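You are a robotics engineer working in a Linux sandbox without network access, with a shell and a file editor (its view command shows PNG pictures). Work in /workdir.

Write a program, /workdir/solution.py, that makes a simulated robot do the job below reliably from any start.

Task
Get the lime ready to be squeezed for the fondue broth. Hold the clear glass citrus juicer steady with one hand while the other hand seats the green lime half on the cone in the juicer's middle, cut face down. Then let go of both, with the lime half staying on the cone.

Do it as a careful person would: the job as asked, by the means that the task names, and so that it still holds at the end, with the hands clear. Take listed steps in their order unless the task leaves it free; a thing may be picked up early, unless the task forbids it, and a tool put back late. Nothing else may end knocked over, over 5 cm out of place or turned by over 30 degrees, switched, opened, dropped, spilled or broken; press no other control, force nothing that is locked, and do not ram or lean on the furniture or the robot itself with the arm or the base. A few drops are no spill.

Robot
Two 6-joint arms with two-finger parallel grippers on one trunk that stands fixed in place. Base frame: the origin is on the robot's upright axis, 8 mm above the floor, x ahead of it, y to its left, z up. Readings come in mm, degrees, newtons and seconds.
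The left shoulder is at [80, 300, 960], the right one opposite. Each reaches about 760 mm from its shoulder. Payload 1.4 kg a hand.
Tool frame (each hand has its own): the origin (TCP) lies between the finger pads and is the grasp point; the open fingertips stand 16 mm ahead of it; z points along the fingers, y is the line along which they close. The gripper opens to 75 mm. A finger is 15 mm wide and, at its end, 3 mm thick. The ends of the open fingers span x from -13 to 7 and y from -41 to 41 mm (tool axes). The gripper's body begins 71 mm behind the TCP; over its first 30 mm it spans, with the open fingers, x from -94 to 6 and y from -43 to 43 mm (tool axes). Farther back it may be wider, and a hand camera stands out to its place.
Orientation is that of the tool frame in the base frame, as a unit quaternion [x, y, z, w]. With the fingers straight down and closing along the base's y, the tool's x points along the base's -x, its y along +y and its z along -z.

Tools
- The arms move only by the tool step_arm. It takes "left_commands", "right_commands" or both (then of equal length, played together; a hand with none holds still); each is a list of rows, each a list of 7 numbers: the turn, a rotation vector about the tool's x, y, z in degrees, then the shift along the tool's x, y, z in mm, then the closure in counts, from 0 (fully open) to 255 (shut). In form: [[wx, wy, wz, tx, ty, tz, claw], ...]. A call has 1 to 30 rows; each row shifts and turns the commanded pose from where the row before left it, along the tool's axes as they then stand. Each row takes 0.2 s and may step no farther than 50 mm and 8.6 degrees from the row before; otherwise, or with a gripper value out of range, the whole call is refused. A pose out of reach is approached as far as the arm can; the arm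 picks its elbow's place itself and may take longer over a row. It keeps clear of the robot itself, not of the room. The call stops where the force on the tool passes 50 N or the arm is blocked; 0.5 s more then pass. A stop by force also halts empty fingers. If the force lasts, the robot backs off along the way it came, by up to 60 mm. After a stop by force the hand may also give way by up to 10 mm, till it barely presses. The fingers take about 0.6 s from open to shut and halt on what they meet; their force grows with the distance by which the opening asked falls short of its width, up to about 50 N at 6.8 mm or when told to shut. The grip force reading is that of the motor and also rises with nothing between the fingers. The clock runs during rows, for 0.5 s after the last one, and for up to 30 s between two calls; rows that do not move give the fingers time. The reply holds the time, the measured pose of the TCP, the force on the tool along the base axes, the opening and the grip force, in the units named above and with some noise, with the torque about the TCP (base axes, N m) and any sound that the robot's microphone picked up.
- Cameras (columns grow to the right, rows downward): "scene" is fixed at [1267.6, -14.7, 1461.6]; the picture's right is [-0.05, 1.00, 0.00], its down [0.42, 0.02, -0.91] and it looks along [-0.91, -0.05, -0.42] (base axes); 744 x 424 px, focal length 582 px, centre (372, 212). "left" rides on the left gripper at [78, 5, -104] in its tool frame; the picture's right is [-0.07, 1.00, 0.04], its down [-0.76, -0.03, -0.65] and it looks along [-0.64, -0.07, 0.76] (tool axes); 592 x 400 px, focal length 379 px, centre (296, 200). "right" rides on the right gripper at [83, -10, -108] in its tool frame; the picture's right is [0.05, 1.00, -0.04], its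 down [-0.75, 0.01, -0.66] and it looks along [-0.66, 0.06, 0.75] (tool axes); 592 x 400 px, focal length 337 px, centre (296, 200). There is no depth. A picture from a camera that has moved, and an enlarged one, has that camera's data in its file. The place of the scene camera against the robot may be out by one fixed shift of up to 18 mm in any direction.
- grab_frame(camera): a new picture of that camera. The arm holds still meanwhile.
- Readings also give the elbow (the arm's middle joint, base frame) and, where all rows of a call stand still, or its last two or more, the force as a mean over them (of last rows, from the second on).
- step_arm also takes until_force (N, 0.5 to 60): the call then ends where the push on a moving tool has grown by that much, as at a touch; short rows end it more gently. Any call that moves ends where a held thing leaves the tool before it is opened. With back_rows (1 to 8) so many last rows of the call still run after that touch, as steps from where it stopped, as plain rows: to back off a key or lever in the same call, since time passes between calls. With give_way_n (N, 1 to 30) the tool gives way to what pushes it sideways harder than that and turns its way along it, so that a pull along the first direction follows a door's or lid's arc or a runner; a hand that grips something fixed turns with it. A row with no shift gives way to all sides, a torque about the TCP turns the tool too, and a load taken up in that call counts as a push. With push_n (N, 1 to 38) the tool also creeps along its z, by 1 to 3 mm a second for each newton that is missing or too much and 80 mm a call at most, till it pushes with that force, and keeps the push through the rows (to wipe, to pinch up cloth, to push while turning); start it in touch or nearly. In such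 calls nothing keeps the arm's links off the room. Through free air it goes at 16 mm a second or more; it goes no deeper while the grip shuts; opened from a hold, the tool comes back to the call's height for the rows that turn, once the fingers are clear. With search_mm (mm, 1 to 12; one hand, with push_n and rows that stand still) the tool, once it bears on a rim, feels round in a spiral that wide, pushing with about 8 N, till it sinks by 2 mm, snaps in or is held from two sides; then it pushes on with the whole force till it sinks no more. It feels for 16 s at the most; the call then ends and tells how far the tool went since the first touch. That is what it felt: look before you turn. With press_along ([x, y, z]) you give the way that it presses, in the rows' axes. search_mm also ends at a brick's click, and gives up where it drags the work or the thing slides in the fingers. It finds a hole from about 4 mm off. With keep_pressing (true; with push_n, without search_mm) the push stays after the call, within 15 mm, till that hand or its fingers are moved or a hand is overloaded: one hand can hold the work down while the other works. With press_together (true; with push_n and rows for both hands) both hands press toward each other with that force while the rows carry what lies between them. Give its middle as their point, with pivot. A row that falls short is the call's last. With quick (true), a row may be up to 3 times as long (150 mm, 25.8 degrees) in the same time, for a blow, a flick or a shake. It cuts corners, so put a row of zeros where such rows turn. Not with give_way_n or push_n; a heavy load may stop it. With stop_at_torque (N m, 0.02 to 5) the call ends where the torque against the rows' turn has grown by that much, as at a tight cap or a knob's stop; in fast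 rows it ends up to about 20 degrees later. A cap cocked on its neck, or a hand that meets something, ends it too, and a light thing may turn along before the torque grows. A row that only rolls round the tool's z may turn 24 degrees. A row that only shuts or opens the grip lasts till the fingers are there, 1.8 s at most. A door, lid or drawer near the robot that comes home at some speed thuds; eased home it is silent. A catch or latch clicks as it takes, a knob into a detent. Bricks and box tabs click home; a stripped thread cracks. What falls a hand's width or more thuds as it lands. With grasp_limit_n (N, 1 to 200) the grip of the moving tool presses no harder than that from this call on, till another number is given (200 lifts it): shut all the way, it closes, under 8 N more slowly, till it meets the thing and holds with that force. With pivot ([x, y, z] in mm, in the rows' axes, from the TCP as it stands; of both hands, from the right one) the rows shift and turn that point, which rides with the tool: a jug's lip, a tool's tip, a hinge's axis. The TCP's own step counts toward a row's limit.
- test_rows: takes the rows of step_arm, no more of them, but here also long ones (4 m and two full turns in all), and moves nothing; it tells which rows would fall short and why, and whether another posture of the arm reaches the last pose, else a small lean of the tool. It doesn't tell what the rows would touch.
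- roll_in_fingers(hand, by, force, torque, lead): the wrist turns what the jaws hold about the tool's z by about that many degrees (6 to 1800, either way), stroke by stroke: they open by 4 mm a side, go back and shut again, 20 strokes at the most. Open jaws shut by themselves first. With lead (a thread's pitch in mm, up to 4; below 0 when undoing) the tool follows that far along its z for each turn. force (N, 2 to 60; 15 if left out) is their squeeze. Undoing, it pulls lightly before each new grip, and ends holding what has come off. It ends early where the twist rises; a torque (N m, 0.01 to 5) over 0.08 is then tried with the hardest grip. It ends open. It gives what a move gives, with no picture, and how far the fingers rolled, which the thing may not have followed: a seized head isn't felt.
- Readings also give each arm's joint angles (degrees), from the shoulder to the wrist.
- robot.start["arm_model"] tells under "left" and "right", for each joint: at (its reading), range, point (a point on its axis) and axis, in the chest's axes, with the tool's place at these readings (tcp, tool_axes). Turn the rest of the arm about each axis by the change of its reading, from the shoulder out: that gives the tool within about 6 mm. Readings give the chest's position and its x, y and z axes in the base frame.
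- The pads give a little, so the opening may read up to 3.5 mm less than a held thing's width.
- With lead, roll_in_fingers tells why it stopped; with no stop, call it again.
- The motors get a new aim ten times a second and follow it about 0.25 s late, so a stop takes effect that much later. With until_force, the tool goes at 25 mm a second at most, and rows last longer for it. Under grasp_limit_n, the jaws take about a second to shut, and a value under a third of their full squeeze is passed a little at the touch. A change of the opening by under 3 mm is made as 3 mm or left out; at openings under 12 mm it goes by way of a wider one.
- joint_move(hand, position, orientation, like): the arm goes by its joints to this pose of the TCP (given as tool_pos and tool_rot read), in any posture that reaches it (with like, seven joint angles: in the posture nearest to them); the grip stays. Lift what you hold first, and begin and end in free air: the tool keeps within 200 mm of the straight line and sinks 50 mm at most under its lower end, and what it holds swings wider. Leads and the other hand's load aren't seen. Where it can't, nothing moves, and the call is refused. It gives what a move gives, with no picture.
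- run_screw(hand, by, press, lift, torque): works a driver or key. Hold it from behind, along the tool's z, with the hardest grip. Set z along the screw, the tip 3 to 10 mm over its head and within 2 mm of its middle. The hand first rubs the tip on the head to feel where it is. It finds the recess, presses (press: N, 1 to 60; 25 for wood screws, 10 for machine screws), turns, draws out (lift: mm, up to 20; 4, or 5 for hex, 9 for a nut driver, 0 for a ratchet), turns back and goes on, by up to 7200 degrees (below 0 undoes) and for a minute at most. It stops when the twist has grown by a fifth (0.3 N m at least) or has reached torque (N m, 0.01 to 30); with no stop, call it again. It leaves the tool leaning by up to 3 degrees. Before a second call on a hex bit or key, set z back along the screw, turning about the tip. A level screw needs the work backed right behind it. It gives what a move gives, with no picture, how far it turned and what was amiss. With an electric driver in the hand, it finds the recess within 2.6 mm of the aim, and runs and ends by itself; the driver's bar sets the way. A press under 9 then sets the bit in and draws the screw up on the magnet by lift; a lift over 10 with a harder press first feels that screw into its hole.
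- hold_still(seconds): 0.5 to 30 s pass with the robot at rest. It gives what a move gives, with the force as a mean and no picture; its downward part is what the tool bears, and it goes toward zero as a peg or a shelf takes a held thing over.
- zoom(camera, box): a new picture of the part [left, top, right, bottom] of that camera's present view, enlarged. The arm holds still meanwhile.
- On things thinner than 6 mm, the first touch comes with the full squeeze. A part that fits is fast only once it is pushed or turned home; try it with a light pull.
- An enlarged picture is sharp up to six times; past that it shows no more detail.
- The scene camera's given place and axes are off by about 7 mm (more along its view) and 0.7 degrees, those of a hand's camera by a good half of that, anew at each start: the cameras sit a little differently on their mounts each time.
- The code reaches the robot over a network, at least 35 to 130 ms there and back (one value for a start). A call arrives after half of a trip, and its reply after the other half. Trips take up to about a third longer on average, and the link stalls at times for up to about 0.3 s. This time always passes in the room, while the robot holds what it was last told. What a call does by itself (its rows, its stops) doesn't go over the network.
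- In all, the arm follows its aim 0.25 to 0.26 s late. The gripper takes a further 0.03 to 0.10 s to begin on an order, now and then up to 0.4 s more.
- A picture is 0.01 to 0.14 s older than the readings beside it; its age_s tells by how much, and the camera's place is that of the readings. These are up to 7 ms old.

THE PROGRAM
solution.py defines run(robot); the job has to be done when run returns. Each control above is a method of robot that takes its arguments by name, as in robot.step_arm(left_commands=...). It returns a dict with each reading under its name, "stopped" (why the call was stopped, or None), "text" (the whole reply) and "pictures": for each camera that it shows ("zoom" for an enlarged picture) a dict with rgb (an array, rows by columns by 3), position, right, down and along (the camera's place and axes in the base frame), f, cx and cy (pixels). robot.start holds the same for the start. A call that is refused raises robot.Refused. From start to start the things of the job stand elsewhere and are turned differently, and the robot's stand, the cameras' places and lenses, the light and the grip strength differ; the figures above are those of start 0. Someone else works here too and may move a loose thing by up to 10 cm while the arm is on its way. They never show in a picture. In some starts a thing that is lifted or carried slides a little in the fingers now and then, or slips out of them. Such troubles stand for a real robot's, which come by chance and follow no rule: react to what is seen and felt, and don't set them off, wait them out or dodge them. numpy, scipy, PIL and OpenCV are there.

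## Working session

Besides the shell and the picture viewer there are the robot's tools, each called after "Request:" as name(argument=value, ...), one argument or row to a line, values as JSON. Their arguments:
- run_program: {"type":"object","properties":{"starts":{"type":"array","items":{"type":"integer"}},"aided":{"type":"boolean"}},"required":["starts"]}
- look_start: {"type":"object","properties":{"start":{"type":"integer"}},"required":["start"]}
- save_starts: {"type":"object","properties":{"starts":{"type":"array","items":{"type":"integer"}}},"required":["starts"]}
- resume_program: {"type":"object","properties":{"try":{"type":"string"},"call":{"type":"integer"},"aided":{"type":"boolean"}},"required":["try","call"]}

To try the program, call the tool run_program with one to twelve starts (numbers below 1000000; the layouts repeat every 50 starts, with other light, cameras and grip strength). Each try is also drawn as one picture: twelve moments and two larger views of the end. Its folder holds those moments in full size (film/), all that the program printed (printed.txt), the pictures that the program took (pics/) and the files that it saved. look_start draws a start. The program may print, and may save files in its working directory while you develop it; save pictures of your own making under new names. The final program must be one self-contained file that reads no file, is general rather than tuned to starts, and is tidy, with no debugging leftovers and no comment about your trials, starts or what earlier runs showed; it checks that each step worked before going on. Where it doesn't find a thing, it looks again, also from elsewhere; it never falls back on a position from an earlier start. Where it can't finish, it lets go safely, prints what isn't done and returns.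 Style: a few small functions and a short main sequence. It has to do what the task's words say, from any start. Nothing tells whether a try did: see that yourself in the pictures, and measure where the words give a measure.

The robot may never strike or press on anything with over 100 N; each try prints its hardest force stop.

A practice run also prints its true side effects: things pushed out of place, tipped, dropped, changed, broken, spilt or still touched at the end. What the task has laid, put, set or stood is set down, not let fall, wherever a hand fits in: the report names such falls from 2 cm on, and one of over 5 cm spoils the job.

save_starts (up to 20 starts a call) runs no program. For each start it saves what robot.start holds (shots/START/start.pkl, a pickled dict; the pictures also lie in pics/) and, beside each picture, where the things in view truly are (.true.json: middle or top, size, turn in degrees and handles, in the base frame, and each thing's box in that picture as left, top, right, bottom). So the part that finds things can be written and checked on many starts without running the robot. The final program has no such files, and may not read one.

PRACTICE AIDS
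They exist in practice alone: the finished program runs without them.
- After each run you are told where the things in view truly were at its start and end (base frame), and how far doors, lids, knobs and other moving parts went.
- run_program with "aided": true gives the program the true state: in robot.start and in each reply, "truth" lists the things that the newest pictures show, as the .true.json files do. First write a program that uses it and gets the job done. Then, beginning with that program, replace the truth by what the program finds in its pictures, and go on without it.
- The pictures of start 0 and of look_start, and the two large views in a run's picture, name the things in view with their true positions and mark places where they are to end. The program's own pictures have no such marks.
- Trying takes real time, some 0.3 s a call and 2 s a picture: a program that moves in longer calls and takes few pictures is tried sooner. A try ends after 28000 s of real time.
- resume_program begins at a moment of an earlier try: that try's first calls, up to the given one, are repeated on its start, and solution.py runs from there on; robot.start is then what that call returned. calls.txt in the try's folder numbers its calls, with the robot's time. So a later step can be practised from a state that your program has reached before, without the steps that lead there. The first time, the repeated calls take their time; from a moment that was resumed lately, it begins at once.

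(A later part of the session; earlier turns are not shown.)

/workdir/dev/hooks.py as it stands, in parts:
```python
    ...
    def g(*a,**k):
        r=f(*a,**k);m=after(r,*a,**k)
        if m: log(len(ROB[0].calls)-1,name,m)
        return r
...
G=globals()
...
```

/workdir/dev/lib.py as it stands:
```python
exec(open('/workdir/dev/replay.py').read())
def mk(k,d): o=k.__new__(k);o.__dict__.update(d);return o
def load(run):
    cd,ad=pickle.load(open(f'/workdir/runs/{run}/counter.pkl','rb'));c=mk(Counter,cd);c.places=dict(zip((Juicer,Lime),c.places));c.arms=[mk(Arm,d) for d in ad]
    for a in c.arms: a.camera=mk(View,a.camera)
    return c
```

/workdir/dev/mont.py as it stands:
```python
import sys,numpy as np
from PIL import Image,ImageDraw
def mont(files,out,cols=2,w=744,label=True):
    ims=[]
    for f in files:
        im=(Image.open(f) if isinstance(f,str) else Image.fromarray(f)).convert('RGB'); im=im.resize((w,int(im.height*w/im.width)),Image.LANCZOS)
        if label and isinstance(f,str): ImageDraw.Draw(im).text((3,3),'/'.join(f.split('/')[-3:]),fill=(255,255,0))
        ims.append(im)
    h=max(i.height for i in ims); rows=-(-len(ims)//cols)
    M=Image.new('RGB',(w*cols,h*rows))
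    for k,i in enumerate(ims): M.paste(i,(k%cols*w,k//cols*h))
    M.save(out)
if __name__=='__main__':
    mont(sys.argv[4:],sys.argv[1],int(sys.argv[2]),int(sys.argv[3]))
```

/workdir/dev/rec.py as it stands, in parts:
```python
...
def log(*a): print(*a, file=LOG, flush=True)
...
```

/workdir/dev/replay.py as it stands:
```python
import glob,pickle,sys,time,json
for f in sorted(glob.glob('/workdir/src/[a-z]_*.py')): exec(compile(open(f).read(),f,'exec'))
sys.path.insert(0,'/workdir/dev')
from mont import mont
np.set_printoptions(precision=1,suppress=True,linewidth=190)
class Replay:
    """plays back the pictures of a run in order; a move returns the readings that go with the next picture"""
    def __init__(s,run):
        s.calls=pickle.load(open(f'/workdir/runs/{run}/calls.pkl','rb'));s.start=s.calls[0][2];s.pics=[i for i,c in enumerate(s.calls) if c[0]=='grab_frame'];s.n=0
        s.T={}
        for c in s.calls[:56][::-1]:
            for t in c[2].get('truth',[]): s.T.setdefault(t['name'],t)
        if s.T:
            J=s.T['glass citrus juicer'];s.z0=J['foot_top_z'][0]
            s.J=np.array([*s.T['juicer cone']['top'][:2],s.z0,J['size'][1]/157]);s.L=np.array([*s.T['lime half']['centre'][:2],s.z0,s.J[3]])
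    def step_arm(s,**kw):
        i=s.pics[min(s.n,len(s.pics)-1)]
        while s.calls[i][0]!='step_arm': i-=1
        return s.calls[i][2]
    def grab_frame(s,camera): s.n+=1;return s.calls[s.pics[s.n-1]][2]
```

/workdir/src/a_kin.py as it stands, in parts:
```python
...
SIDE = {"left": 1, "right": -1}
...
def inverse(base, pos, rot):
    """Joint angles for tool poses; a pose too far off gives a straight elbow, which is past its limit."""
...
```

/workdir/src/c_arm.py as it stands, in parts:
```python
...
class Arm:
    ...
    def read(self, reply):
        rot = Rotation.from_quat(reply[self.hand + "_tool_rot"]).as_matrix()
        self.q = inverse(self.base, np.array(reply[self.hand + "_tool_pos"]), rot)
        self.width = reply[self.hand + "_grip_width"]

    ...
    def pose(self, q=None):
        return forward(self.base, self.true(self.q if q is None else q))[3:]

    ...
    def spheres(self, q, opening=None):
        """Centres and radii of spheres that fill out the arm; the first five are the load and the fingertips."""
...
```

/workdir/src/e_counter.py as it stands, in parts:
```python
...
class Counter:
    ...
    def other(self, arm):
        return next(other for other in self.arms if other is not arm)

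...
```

View /tmp/m.png

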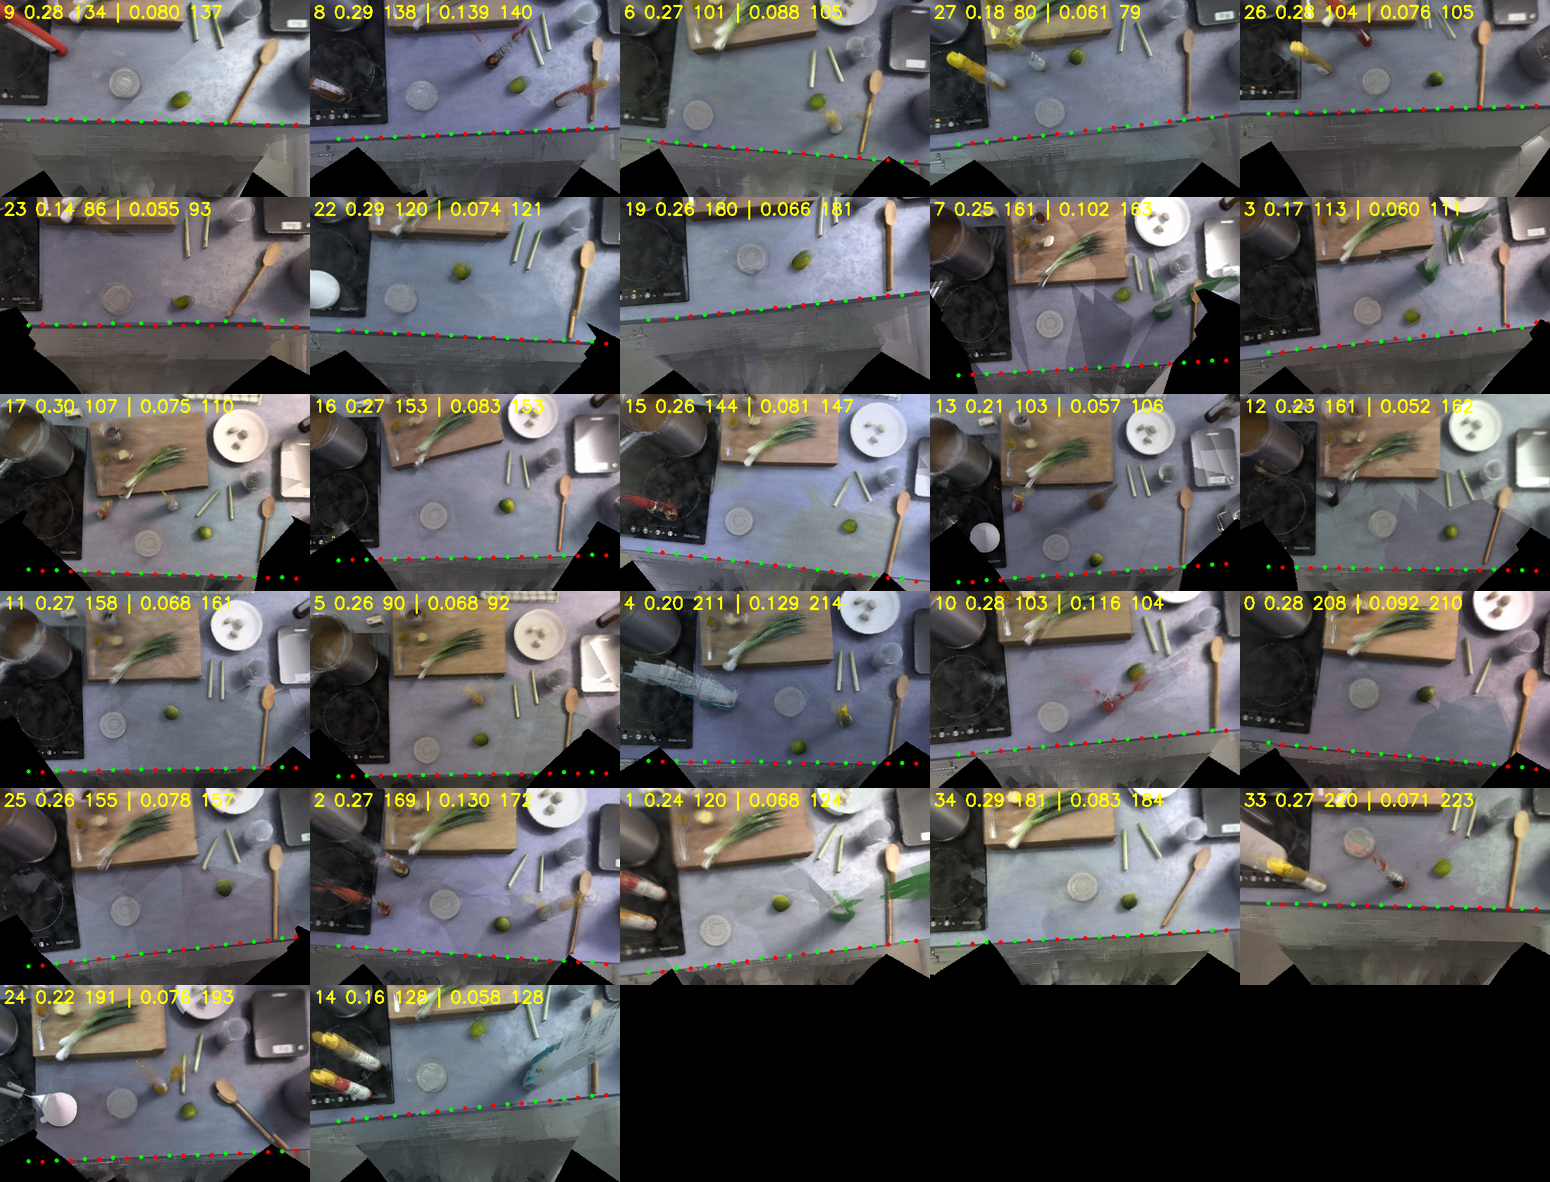

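```bash
cd /workdir && cat > dev/z8.py <<'E'
exec(open('/workdir/dev/lib.py').read())
def aims(C):
    out=[];S={}
    for h in SIDE: S[h]=[np.array(C[0][2][h+'_tool_pos']),Rotation.from_quat(C[0][2][h+'_tool_rot'])]
    for c in C:
        o={}
        for h in SIDE:
            p,r=S[h];Q=[]
            for w in c[1].get(h+'_commands',[]): p=p+r.apply(w[3:6]);r=r*Rotation.from_rotvec(w[:3],degrees=True);Q.append(inverse(np.array([60,300*SIDE[h],960.]),p,r.as_matrix()))
            if Q and (c[2]['stopped'] or 'out of reach' in c[2]['text']): p,r=np.array(c[2][h+'_tool_pos']),Rotation.from_quat(c[2][h+'_tool_rot'])
            S[h]=[p,r]
            if Q: o=(h,np.degrees(Q),np.degrees(inverse(np.array([60,300*SIDE[h],960.]),np.array(c[2][h+'_tool_pos']),Rotation.from_quat(c[2][h+'_tool_rot']).as_matrix())))
        out.append(o)
    return out
if __name__=='__main__':
  for d in sorted(glob.glob(f'runs/{sys.argv[1]}*')):
    C=pickle.load(open(d+'/calls.pkl','rb'));A=aims(C)
    for i,c in enumerate(C):
        if c[0]=='step_arm' and ((c[2]['stopped'] or 'out of reach' in c[2]['text']) if len(sys.argv)<3 else int(sys.argv[2])<=i<=int(sys.argv[3])):
            h,Q,q=A[i];print(d[9:],i,h,len(Q),Q[-1],q,c[2][h+'_ft_force'],*([Q.min(0).round(),Q.max(0).round(),c[2]['text'].split('\n')[-1][:170]] if len(sys.argv)<3 else []))
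E
python dev/z8.py 022 | cut -c1-420 | head -24; grep -n -E "settle left|put_pose left|shut" runs/022_start23/log.txt | cut -c1-150 | head -24
```

```text
start19 159 right 4 [16.3 66.9 35.3  5.9 -7.3 70.2] [16.5 66.1 34.4  4.1 -7.1 70.4] [-1.0, -0.1, 0.2] [16. 67. 35.  6. -7. 70.] [16. 67. 35.  6. -7. 70.] chest axes: [[1.0, 0.0, 0.0001], [0.0, 1.0, 0.0], [-0.0001, 0.0, 1.0]]
start22 96 left 30 [-26.8  13.9  38.1  68.3   2.4  18.1] [-26.3  26.3  36.3  59.5   1.7  18.1] [-7.2, 4.5, -9.2] [-27.  14.  31.  32.   1.  17.] [-26.  63.  38.  68.   2.  18.] stopped in row 24 (left hand): the held thing left the tool; the commanded pose is now the measured one
start23 134 right 29 [39.1 57.7 26.4 32.5  0.5 -3. ] [35.8 56.  22.2 43.6 -9.   5.3] [-3.3, -2.7, -1.4] [ 28.  48.  26.  30. -32.  -3.] [39. 58. 35. 71.  1. 33.] stopped in row 22 (left hand): the held thing left the tool; the commanded pose is now the measured one
start6 137 right 10 [ 62.6  29.2  42.3  52.7 -31.  -66. ] [ 58.9  32.1  42.5  47.3 -21.1 -79.3] [3.9, 6.8, 5.4] [  50.   29.   40.   38.  -31. -112.] [ 63.  38.  42.  53.   3. -66.] chest axes: [[1.0, 0.0, 0.0], [0.0, 1.0, 0.0], [0.0, 0.0, 1.0]]
start6 152 left 25 [  0. -12.  68.  76.  -3. 105.] [-49.4  50.9  31.   65.7  40.3 -54.7] [3.5, -5.1, -0.3] [-51. -12.  29.  66.  -3. -60.] [  0.  53.  68.  85.  42. 105.] chest axes: [[1.0, 0.0, 0.0], [0.0, 1.0, 0.0], [0.0, 0.0, 1.0]]
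8:76 put_pose left cost 0.00 tilt 42 slope -0 q4 4 q5 0
22:95 shut right w 48.3 tcp-L [ 0.3 -0.  16.3] L-J [ -10. -224.    0.] tiltL 0 J [586. 130. 964.] 0
25:105 settle left err [ 0.7 -0.5  0.5] L-J [ -10. -225.    0.] tiltL 0 J [586. 131. 964.] 0
26:108 settle left err [-0.2 -0.4  1.7] L-J [  -9. -231.   17.] tiltL 0 J [585. 137. 947.] 24
27:109 shut left w 0.0 tcp-L [ 20.  286.9  41.1] L-J [  -9. -226.    0.] tiltL 0 J [585. 132. 964.] 0
32:124 settle left err [ 0.5 -1.1  0.3] L-J [ -13. -240.    0.] tiltL 0 J [589. 146. 964.] 0
33:130 settle left err [-1.4  0.  -2.6] L-J [ -17. -251.   20.] tiltL 0 J [593. 157. 944.] 29
34:131 shut left w 4.0 tcp-L [ 11.9 305.3  34.9] L-J [ -17. -239.   18.] tiltL 0 J [593. 144. 946.] 26
45:160 put_pose left cost 0.00 tilt 42 slope -0 q4 4 q5 1
51:160 put_pose left cost 0.00 tilt 42 slope -0 q4 4 q5 1
61:190 settle left err [ 1.7 -0.8  0.5] L-J [  42. -231.    0.] tiltL 0 J [596. 156. 964.] 0
62:192 shut left w 46.0 tcp-L [-6.9 -1.2 20. ] L-J [  44. -231.    1.] tiltL 0 J [596. 156. 964.] 0
80:194 put_pose left cost 0.17 tilt 56 slope 16 q4 7 q5 19
81:199 settle left err [-0.7  0.2 -0.2] L-J [-45. 120.  31.] tiltL 4 J [596. 156. 964.] 0
82:204 settle left err [ 0.5 -0.2  0.8] L-J [-44. 120.  17.] tiltL 3 J [596. 156. 964.] 0
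86:215 put_pose left cost 0.00 tilt 42 slope -0 q4 4 q5 1
92:215 put_pose left cost 0.00 tilt 42 slope -0 q4 4 q5 1
99:237 settle left err [ 1.7 -0.4  3.8] L-J [-40. 120.   0.] tiltL 0 J [596. 156. 964.] 0
100:239 shut left w 48.4 tcp-L [ 0.5 -1.7 12.7] L-J [-38. 120.   0.] tiltL 0 J [596. 156. 964.] 0
105:258 shut right w 6.2 tcp-L [  56.  -184.1   34.4] L-J [-29. 130.   9.] tiltL 0 J [587. 146. 955.] 11
106:259 put_pose left cost 0.05 tilt 42 slope -0 q4 -4 q5 9
107:267 settle left err [0.7 0.6 9.6] L-J [12.  7. 76.] tiltL 0 J [587. 146. 956.] 11
110:271 put_pose left cost 0.01 tilt 42 slope -0 q4 4 q5 1
111:279 settle left err [ 1.2 -0.2  6.9] L-J [-27. 125.  35.] tiltL 1 J [586. 149. 964.] 0
```

```bash
cd /workdir && python dev/z8.py 022_start23 260 280 | cut -c1-200; python - <<'E'
import pickle
for r,n in (('022_start19',159),('022_start6',137),('022_start6',152)):
    C=pickle.load(open(f'/workdir/runs/{r}/calls.pkl','rb'));print([l for l in C[n][2]['text'].split('\n') if 'reach' in l or 'short' in l])
E
python dev/z8.py 022_start6 146 153 | cut -c1-200;python dev/z8.py 022_start19 156 160 | cut -c1-200
```

```text
start23 260 left 8 [ -0.7  20.6  81.2  34.8 -11.8  18.6] [ -0.6  19.9  82.3  32.8 -11.7  18.5] [1.1, 0.5, -3.3]
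start23 261 left 17 [-15.3  41.9  36.2  57.8  -3.8   9.2] [-15.3  40.1  38.4  55.8  -3.    9.5] [-3.6, 1.3, -3.4]
start23 262 left 6 [-15.3  38.7  46.2  51.   -3.8   9.2] [-15.4  37.7  46.9  49.8  -3.    9.5] [8.0, -1.4, 3.2]
start23 263 left 4 [-15.3  39.5  45.7  51.9  -4.4   9. ] [-15.4  37.5  47.2  49.8  -3.1   9.2] [-4.4, 2.2, -3.0]
start23 264 left 3 [-15.3  40.2  45.2  52.6  -4.7   9. ] [-15.4  37.7  46.8  50.2  -3.7   9.3] [-1.6, -0.1, -0.6]
start23 265 left 3 [-15.2  40.4  44.9  52.7  -4.7   9. ] [-15.4  37.8  46.4  50.6  -3.6   9.1] [-6.5, 2.5, -4.3]
start23 266 left 3 [-15.2  40.4  44.8  52.7  -4.8   9. ] [-15.3  37.8  46.3  50.5  -3.7   9.1] [-7.1, 1.4, -3.5]
start23 267 left 3 [-15.2  40.4  44.8  52.7  -4.9   9.1] [-15.3  38.1  45.5  51.   -3.7   9.1] [-6.5, 1.3, -3.6]
start23 269 right 4 [28.5 62.7 26.8 35.  19.4 26.7] [28.7 62.3 27.6 33.6 19.5 27.1] [-5.0, -2.2, -1.8]
start23 270 right 7 [28.7 60.  25.1 33.8 19.8 27.6] [28.8 60.9 25.6 32.9 19.8 27.5] [-1.1, 0.5, -0.6]
start23 271 right 23 [  -0.  -12.   68.   76.    3. -105.] [   0.2  -13.2   70.9   73.6    3.7 -104.3] [2.0, 1.1, 4.2]
start23 272 left 30 [-10.1  10.7  46.7  69.7  -0.9   5.1] [-10.7   5.8  52.8  65.9  -0.2   5.6] [0.1, -0.8, 0.5]
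start23 273 left 17 [-4.5 19.8 81.7 33.9  4.   0.5] [-4.7 17.3 82.3 32.6  4.4  0.7] [0.3, -0.2, 1.9]
start23 274 left 3 [-4.5 19.8 82.2 33.4  4.   0.5] [-4.5 17.4 82.8 32.   4.2  0.6] [0.5, 0.2, 1.8]
start23 275 left 5 [-4.4 21.5 81.7 34.6  3.8  0.5] [-4.5 19.2 82.9 32.4  4.   0.6] [-3.0, -0.4, -1.7]
start23 276 left 3 [-4.4 21.5 81.3 35.1  3.8  0.5] [-4.5 19.1 83.1 32.2  4.   0.5] [-3.0, -0.4, -1.1]
start23 277 left 3 [-4.4 21.5 80.9 35.1  3.8  0.5] [-4.5 19.2 81.9 33.3  4.   0.5] [-4.8, -0.2, -3.1]
start23 278 left 3 [-4.4 21.5 81.  35.1  3.8  0.5] [-4.5 19.3 81.9 33.3  4.   0.5] [-3.1, 0.2, -1.6]
start23 279 left 3 [-4.4 21.5 81.2 35.1  3.8  0.6] [-4.5 19.3 81.9 33.3  4.   0.5] [-2.1, 0.0, 0.1]
['right hand out of reach, approached as far as the arm can: row 1 (row 1: the arm is stretched; short by 0.0 mm and 3.0 degrees)']
['right hand out of reach, approached as far as the arm can: row 7 (row 7: the arm would meet the other arm; short by 4.0 mm and 1.0 degrees)']
['left hand out of reach, approached as far as the arm can: row 2 (row 2: the arm would meet the other arm; short by 7.0 mm and 1.0 degrees)']
start6 146 left 3 [-48.6  52.4  35.1  59.3  40.6 -57.7] [-48.8  53.7  33.6  60.8  40.8 -58.2] [-1.6, 1.1, -1.7]
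start6 147 left 3 [-48.6  52.6  35.1  59.2  40.6 -57.6] [-48.8  53.6  33.8  60.6  40.7 -58.1] [2.2, -3.1, 0.5]
start6 148 left 6 [-48.6  50.4  43.7  52.8  40.5 -57.6] [-48.8  50.8  43.1  53.   40.9 -57.9] [6.8, -11.2, 4.5]
start6 150 left 4 [-48.6  50.4  43.7  52.8  40.5 -57.6] [-48.9  50.5  43.8  51.6  40.8 -57.9] [5.2, -6.3, 2.3]
start6 151 left 7 [-50.9  52.6  28.6  66.1  41.8 -60.2] [-50.7  51.3  32.2  63.9  41.5 -59.6] [4.4, -5.4, 2.1]
start6 152 left 25 [  0. -12.  68.  76.  -3. 105.] [-49.4  50.9  31.   65.7  40.3 -54.7] [3.5, -5.1, -0.3]
start6 153 right 26 [  -0.  -12.   68.   76.    3. -105.] [  -0.6  -11.8   66.4   77.5    3.5 -105.1] [0.2, 1.2, -2.6]
start19 156 right 10 [16.3 66.9 35.3  5.9 -7.3 70.2] [16.4 66.4 34.1  4.8 -7.1 70.3] [6.9, 1.5, 2.1]
start19 159 right 4 [16.3 66.9 35.3  5.9 -7.3 70.2] [16.5 66.1 34.4  4.1 -7.1 70.4] [-1.0, -0.1, 0.2]
start19 160 right 6 [16.9 53.9 49.5  1.2 -7.5 70.5] [16.5 55.1 54.6 -4.6 -7.1 70.7] [10.3, 2.2, 0.1]
```

```bash
cd /workdir && cat > dev/z9.py <<'E'
exec(open('/workdir/dev/z8.py').read().split('if __name')[0])
L=[];G=[]
for d in sorted(glob.glob('runs/018*')+glob.glob('runs/02[02]*')):
    C=pickle.load(open(d+'/calls.pkl','rb'));A=aims(C);c=load(d[5:]);arms=dict(zip(SIDE,c.arms));ok=True;cur={a.hand:a.q for a in c.arms};g=[]
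    for i,x in enumerate(C):
        if not A[i]: continue
        h,Q,q=A[i];bad=x[2]['stopped'] or 'out of reach' in x[2]['text'];ok&=not bad
        if ok and len(Q)>10: L.append(Q[-1]-q)
        a=arms[h];o=c.other(a);c1,r1=a.spheres(np.radians(Q),x[2][h+'_grip_width']);c2,r2=o.spheres(cur[o.hand],x[2][o.hand+'_grip_width'])
        gap=np.linalg.norm(c1[:,:,None]-c2,axis=-1)-r1[:,None]-r2;cur[h]=np.radians(q if bad else Q[-1])
        if 'meet' in x[2]['text']: print(d,i,gap.min((1,2)),np.unravel_index(gap.argmin(),gap.shape))
        elif i>78: g.append(gap.min())
    G.append(min(g))
print(np.array(G));print(np.percentile(L,[0,1,50,99,100],axis=0))
E
python dev/z9.py
```

```text
runs/022_start6 137 [36.2 46.  53.8 55.1 54.7 46.2 39.3 34.3 31.5 31.5] (np.int64(9), np.int64(13), np.int64(24))
runs/022_start6 152 [ 17.5  -4.3 -18.1 -16.7 -27.8 -40.7 -39.9 -30.  -33.5 -27.9 -15.9  -9.6   0.8  14.2  17.3  22.4  21.6  28.6  41.2  56.9  74.2  89.6  93.8  92.6  90.4] (np.int64(5), np.int64(23), np.int64(17))
[ 31.3  26.6  22.8  15.5  21.   84.4  19.3  11.5  18.   20.7   4.5  22.2  23.2   5.6 220.8  96.1  10.7  16.6 216.1  12.6 193.6 201.9]
[[-0.7 -1.9 -4.2 -1.5 -0.8 -0.9]
 [-0.6 -1.3 -2.7 -1.3 -0.7 -0.7]
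 [ 0.   0.3 -0.1 -0.   0.  -0. ]
 [ 0.6  2.3  1.4  1.7  0.8  0.8]
 [ 0.7  2.6  1.7  4.3  0.9  1.2]]
```

```bash
cd /workdir && sed -i 's/len(Q)>10/len(Q)==1/' dev/z9.py && python dev/z9.py | tail -5; for d in runs/018* runs/02[02]*; do echo $d $(grep -m1 __init__ $d/log.txt | awk '{print $4-$6}') '|' $(grep -E -m5 "locate (Juicer|Lime)" $d/log.txt | sed -E 's/.*locate (.)[a-z]* ([0-9]+).*err \[ *(\S+) +(\S+) +(\S+) .*/\1\2(\3 \4 \5)/'); done | cut -c6-190
```

```text
[[-1.2 -1.7 -4.1 -1.8 -1.3 -1.7]
 [-0.8 -1.1 -2.1 -1.1 -0.9 -0.9]
 [-0.   0.2 -0.1  0.   0.1 -0. ]
 [ 0.7  1.6  1.2  1.3  0.9  0.8]
 [ 0.9  2.3  2.   3.8  1.4  1.1]]
018_start0 0 | J12(-2.6 4.7 3.3) L12(-4.7 -7.8 2.8) L2(1.3 -3.6 -4.6) L1(1.9 1.4 -4.4) J2(-0.4 3.6 0.4)
018_start10 -2 | J12(-3.1 4. 3.6) L12(-3.8 -0.3 -0.3) L2(-0.4 1.8 -2.9) L1(-1.8 3.6 -1.9) J2(-0.7 1.5 -3.3)
018_start3 3 | J12(-2.7 8.4 4.7) L12(30.7 11.9 -7.5) L2(6.2 3.1 0.4) 86 locate Lime 1 reach 10 None 92 locate Lime 2 reach 40.0 None
018_start4 1 | J12(-1.2 3.1 0.4) L12(5.6 3.7 -0.3) L2(2.3 1.4 1.3) L1(2.8 0.2 0.4) J2(2.1 -0.7 1.9)
018_start5 2 | J12(-1.8 2. 7.1) L12(-3.3 -0.4 4.) L2(-5. 1.2 1.3) 86 locate Lime 1 reach 10 None 92 locate Lime 2 reach 40.0 None
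018_start7 0 | J12(2.3 -0.1 3.8) L12(-7.6 -1.9 5.7) L2(-0.2 1.4 -1.5) L1(-1.8 -0.5 1.5) J2(-0.7 1.1 4.8)
020_start11 -1 | J12(1.5 -1. 0.2) L12(0.7 -2.9 1.4) J2(4.4 -0.7 0.1) L2(3.4 -1.6 -1.7) 92 locate Lime 1 reach 10 None
020_start12 -1 | J12(-0.1 2. -3.8) L12(-2.9 -1.4 -0.3) J2(-5.5 0.9 3.) L2(-1.6 -2.3 -0.9) 93 locate Lime 1 reach 10 None
020_start13 1 | J12(-4.7 4.1 4.9) L12(3.9 -4.8 6.2) J2(2.9 3.1 -1.3) L2(3.6 1.2 -3.7) L1(3.9 0.8 -3.8)
020_start15 -1 | J12(-3.7 2.3 3.9) L12(-3. 0.4 1.8) J2(0.1 -0.3 3.2) L2(1.3 -1.5 -2.9) 91 locate Lime 1 reach 10 None
020_start16 -1 | J12(-1.9 2.3 -1.2) L12(-6.6 -3.3 0.4) J2(-2. 1.8 -0.9) L2(-0.3 -3.1 -3.7) L1(8.7 0.4 -6.5)
020_start17 -1 | J12(-2.2 1. 4.1) L12(-2.6 -3.3 5.3) J2(-1.4 -3.4 1.3) L2(0.5 -3.2 -2.2) 93 locate Lime 1 reach 10 None
020_start3 1 | J12(-2.5 8.1 4.3) L12(-9.8 -5.2 6.2) J2(9.6 5. -3.3) L2(0.7 2.5 -5.4) L1(-6.3 0.1 -2.4)
020_start7 -1 | J12(2.4 0.2 4.1) L12(-0. -0.8 0.4) J2(-9. 2.3 5.) L2(1.1 1. -0.7) 93 locate Lime 1 reach 10 None
022_start19 -10 | J12(-1.9 9.7 -0.6) L12(-3.8 -5.4 -3.8) L2(1.2 -0.5 -5.3) 86 locate Lime 1 reach 12 None 92 locate Lime 2 reach 40.0 None
022_start22 -9 | J12(4.1 3. 0.8) L12(-0.9 1.1 -2.8) L2(6.1 -0.4 6.3) L1(4. -3.4 8.) 105 locate Lime 2 reach 40.0 None
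022_start23 -7 | J12(-8.4 4.3 0.8) L12(8.3 3.5 -3.4) J2(3.2 5.6 2.6) L2(1.8 0.2 0.4) L1(1.3 1.1 1.4)
022_start26 -9 | J12(-6.9 6.5 0.7) L12(1.2 -3.8 -8.4) J2(2.5 -0.8 -5.3) L2(0.1 -4.6 -5.4) L1(-0.9 -1.1 -3.1)
022_start27 -6 | J12(2.6 1.5 -2.2) L12(-11.5 -11.3 -0.9) L2(0.7 -0.9 -5.8) L1(5. -4.2 -3.4) L2(-2.3 -3.5 -0.8)
022_start6 -2 | J12(0.6 2.4 0.3) L12(-5.1 -5.5 2.5) L2(-0.7 -2.3 -1.7) L1(-1.9 -2.4 -1.6) L2(-1.6 -3.5 0.3)
022_start8 -11 | J12(1.1 -0.8 -1.1) L12(-0.6 -1.5 -0.1) L2(3.1 -2.2 -2.6) L1(-3.6 -0.4 2.5) 115 locate Lime 2 reach 40.0 None
022_start9 -10 | J12(-2.6 6.6 -2.6) L12(-1.6 -0.2 -2.) L2(-1.2 -0.5 -1.6) 86 locate Lime 1 reach 12 None 92 locate Lime 2 reach 40.0 None
```

```bash
cd /workdir && cat > dev/z10.py <<'E'
"""juicer shift by the rim pinch; lime offset at hover"""
import sys,glob,re,numpy as np
np.set_printoptions(precision=0,suppress=True)
for pre in sys.argv[1:]:
  for d in sorted(glob.glob(f'/workdir/runs/{pre}*')):
    prev=None;out=[];pose={}
    for l in open(d+'/log.txt'):
        m=re.search(r'rim_pose (\w+) cost (\S+) tilt (\S+) slope (\S+)',l)
        if m: pose[m[1]]=f't{m[3]}s{m[4]}'
        m=re.search(r'L-J \[(.*?)\] tiltL (\S+) J \[(.*?)\] (\S+)',l)
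        if not m: continue
        LJ,J=np.fromstring(m[1],sep=' '),np.fromstring(m[3],sep=' ');s=re.match(r'(\d+) shut (\w+) w ([\d.]+)',l)
        if s and float(s[3])<30: out.append(f'{s[2][0]} {pose[s[2]]} w{s[3]} {(J-prev)[:2]} {m[4]}')
        if 'settle' in l and np.hypot(*LJ[:2])<30 and LJ[2]>52: out.append(f'hover{LJ}')
        prev=J
    print(d[14:],*out[:5],sep=' | ')
E
python dev/z10.py 018 02[02]
```

```text
018_start0 | l t42s-20 w4.0 [-3.  0.] 0 | hover[-10.  -5.  58.]
018_start10 | l t52s-19 w5.3 [1. 4.] 0 | hover[-5. -1. 62.]
018_start3 | l t52s-19 w19.4 [-2. -4.] 0 | hover[ 0. -5. 56.] | hover[ 5. -2. 54.]
018_start4 | r t38s21 w5.2 [0. 1.] 0 | hover[-1. -1. 58.]
018_start5 | l t54s-20 w4.9 [-3.  1.] 0 | hover[-2.  3. 52.]
018_start7 | l t54s-20 w4.9 [0. 1.] 0
020_start11 | l t54s-20 w5.1 [1. 0.] 0 | hover[-2.  2. 55.]
020_start12 | l t54s-24 w5.3 [-2.  1.] 0 | hover[-3.  1. 58.]
020_start13 | l t52s-19 w5.5 [0. 0.] 0 | hover[-1.  2. 56.]
020_start15 | l t50s-19 w5.6 [-4. -1.] 0
020_start16 | l t54s-20 w5.2 [0. 1.] 0 | l t54s-20 w5.2 [-1.  0.] 0 | hover[-3. -4. 54.] | l t58s-21 w4.4 [-4.  3.] 0
020_start17 | l t56s-21 w5.1 [-1. -1.] 0 | hover[-3.  0. 59.]
020_start3 | l t50s-19 w19.4 [-2. -5.] 0
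020_start7 | l t52s-19 w4.5 [0. 0.] 0 | l t24s-22 w7.3 [  5. -37.] 0 | r t56s21 w0.0 [31.  2.] 0
022_start19 | r t68s37 w0.0 [0. 0.] 0 | r t68s37 w0.0 [0. 0.] 0
022_start22
022_start23 | l t42s-20 w0.0 [ 0. -5.] 0 | l t42s-20 w4.0 [  0. -13.] 26 | r t64s35 w6.2 [ -9. -10.] 11 | hover[12.  7. 76.] | r t62s26 w6.7 [ 1. -7.] 4
022_start26 | l t46s-14 w5.3 [5. 0.] 1
022_start27 | r t54s24 w0.0 [0. 0.] 0
022_start6
022_start8 | l t42s-20 w0.0 [0. 0.] 0 | l t42s-20 w0.2 [0. 0.] 0 | l t42s-20 w0.7 [-1.  2.] 0
022_start9 | r t62s26 w0.4 [0. 0.] 0 | r t62s26 w0.0 [0. 0.] 0 | r t62s26 w0.0 [1. 0.] 0 | r t62s26 w0.0 [0. 1.] 0
```

```bash
cd /workdir && for s in 8 9; do grep -E -B6 -m2 "shut \w+ w 0" runs/022_start$s/log.txt | grep -v "let_go\|before" | cut -c1-140; done; n=$(grep -E -m1 "shut \w+ w 0" runs/022_start8/log.txt | cut -d' ' -f1); python - <<'E'
import pickle,re,sys
sys.path.insert(0,'/workdir/dev')
from mont import mont
ims=[]
for s in (8,9,27):
    d=f'/workdir/runs/022_start{s}';C=pickle.load(open(d+'/calls.pkl','rb'))
    for n in [int(l.split()[0]) for l in open(d+'/log.txt') if re.match(r'\d+ shut \w+ w 0',l)][:2]: ims.append(C[n+1][2]['pictures']['zoom']['rgb'])
mont(ims,'/tmp/m.png',3,440)
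E
```

```text
134 pick_pose left cost 5.16 tilt 70 slope 54 q4 -19 q5 69
134 pick_pose right cost 44.03 tilt 78 slope 77 q4 -21 q5 92
140 locate Lime 2 reach 40.0 0.73 [753.   35.6 963.1  98.3] err [-1.  -2.4  1.1 -1.5]
140 pick_pose left cost 5.25 tilt 70 slope 54 q4 -19 q5 69
143 locate Lime 1 reach 12 0.70 [755.1  35.  962.   98.3] err [ 1.1 -3.  -0.  -1.5]
149 settle left err [ 1.  -0.6  2.6] L-J [ 156. -113.    0.] tiltL 0 J [607. 153. 962.] 0
151 shut left w 0.0 tcp-L [-34.4 -11.   20.6] L-J [ 169. -106.    0.] tiltL 0 J [607. 153. 962.] 0
--
162 pick_pose left cost 8.14 tilt 78 slope 58 q4 -20 q5 66
162 pick_pose right cost inf tilt 0 slope -0 q4 -1 q5 -35
168 locate Lime 2 reach 40.0 0.72 [776.5  44.6 962.8  98. ] err [-1.5 -2.4  0.8 -1.8]
168 pick_pose left cost 8.28 tilt 78 slope 58 q4 -20 q5 66
171 locate Lime 1 reach 12 0.64 [779.7  43.5 960.8  98. ] err [ 1.7 -3.5 -1.2 -1.8]
177 settle left err [ 0.7 -0.3  9.3] L-J [ 179. -104.    0.] tiltL 0 J [607. 153. 962.] 0
179 shut left w 0.2 tcp-L [-28.  -15.5  21.1] L-J [189. -95.   0.] tiltL 0 J [607. 153. 962.] 0
165 pick_pose left cost 9.09 tilt 76 slope 66 q4 -8 q5 72
165 pick_pose right cost 3.84 tilt 70 slope -46 q4 6 q5 -51
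171 locate Lime 2 reach 40.0 0.80 [748.5 -37.1 971.1 101. ] err [ 4.5 -8.1 -1.9  1.2]
171 pick_pose right cost 4.03 tilt 70 slope -46 q4 6 q5 -51
174 locate Lime 1 reach 12 0.78 [742.3 -29.4 972.  101. ] err [-1.7 -0.4 -1.   1.2]
180 settle right err [ 1.  -1.   6.1] L-J [  95. -131.    0.] tiltL 0 J [655. 104. 973.] 0
182 shut right w 0.4 tcp-L [-12.5   7.1  29.7] L-J [  99. -138.    0.] tiltL 0 J [655. 104. 973.] 0
--
193 pick_pose left cost 55.26 tilt 74 slope 73 q4 -9 q5 88
193 pick_pose right cost 4.71 tilt 70 slope -50 q4 6 q5 -56
199 locate Lime 2 reach 40.0 0.90 [754.2 -37.6 969.7 101. ] err [-1.8  3.4 -3.3  1.2]
199 pick_pose right cost 4.55 tilt 70 slope 50 q4 -10 q5 60
203 locate Lime 1 reach 12 0.67 [753.8 -40.8 970.3 101. ] err [-2.2  0.2 -2.7  1.2]
209 settle right err [ 1.4 -0.1  8.7] L-J [ 116. -130.    0.] tiltL 0 J [655. 104. 973.] 0
211 shut right w 0.0 tcp-L [-29.9 -17.5  26.7] L-J [ 121. -122.    0.] tiltL 0 J [655. 104. 973.] 0
```

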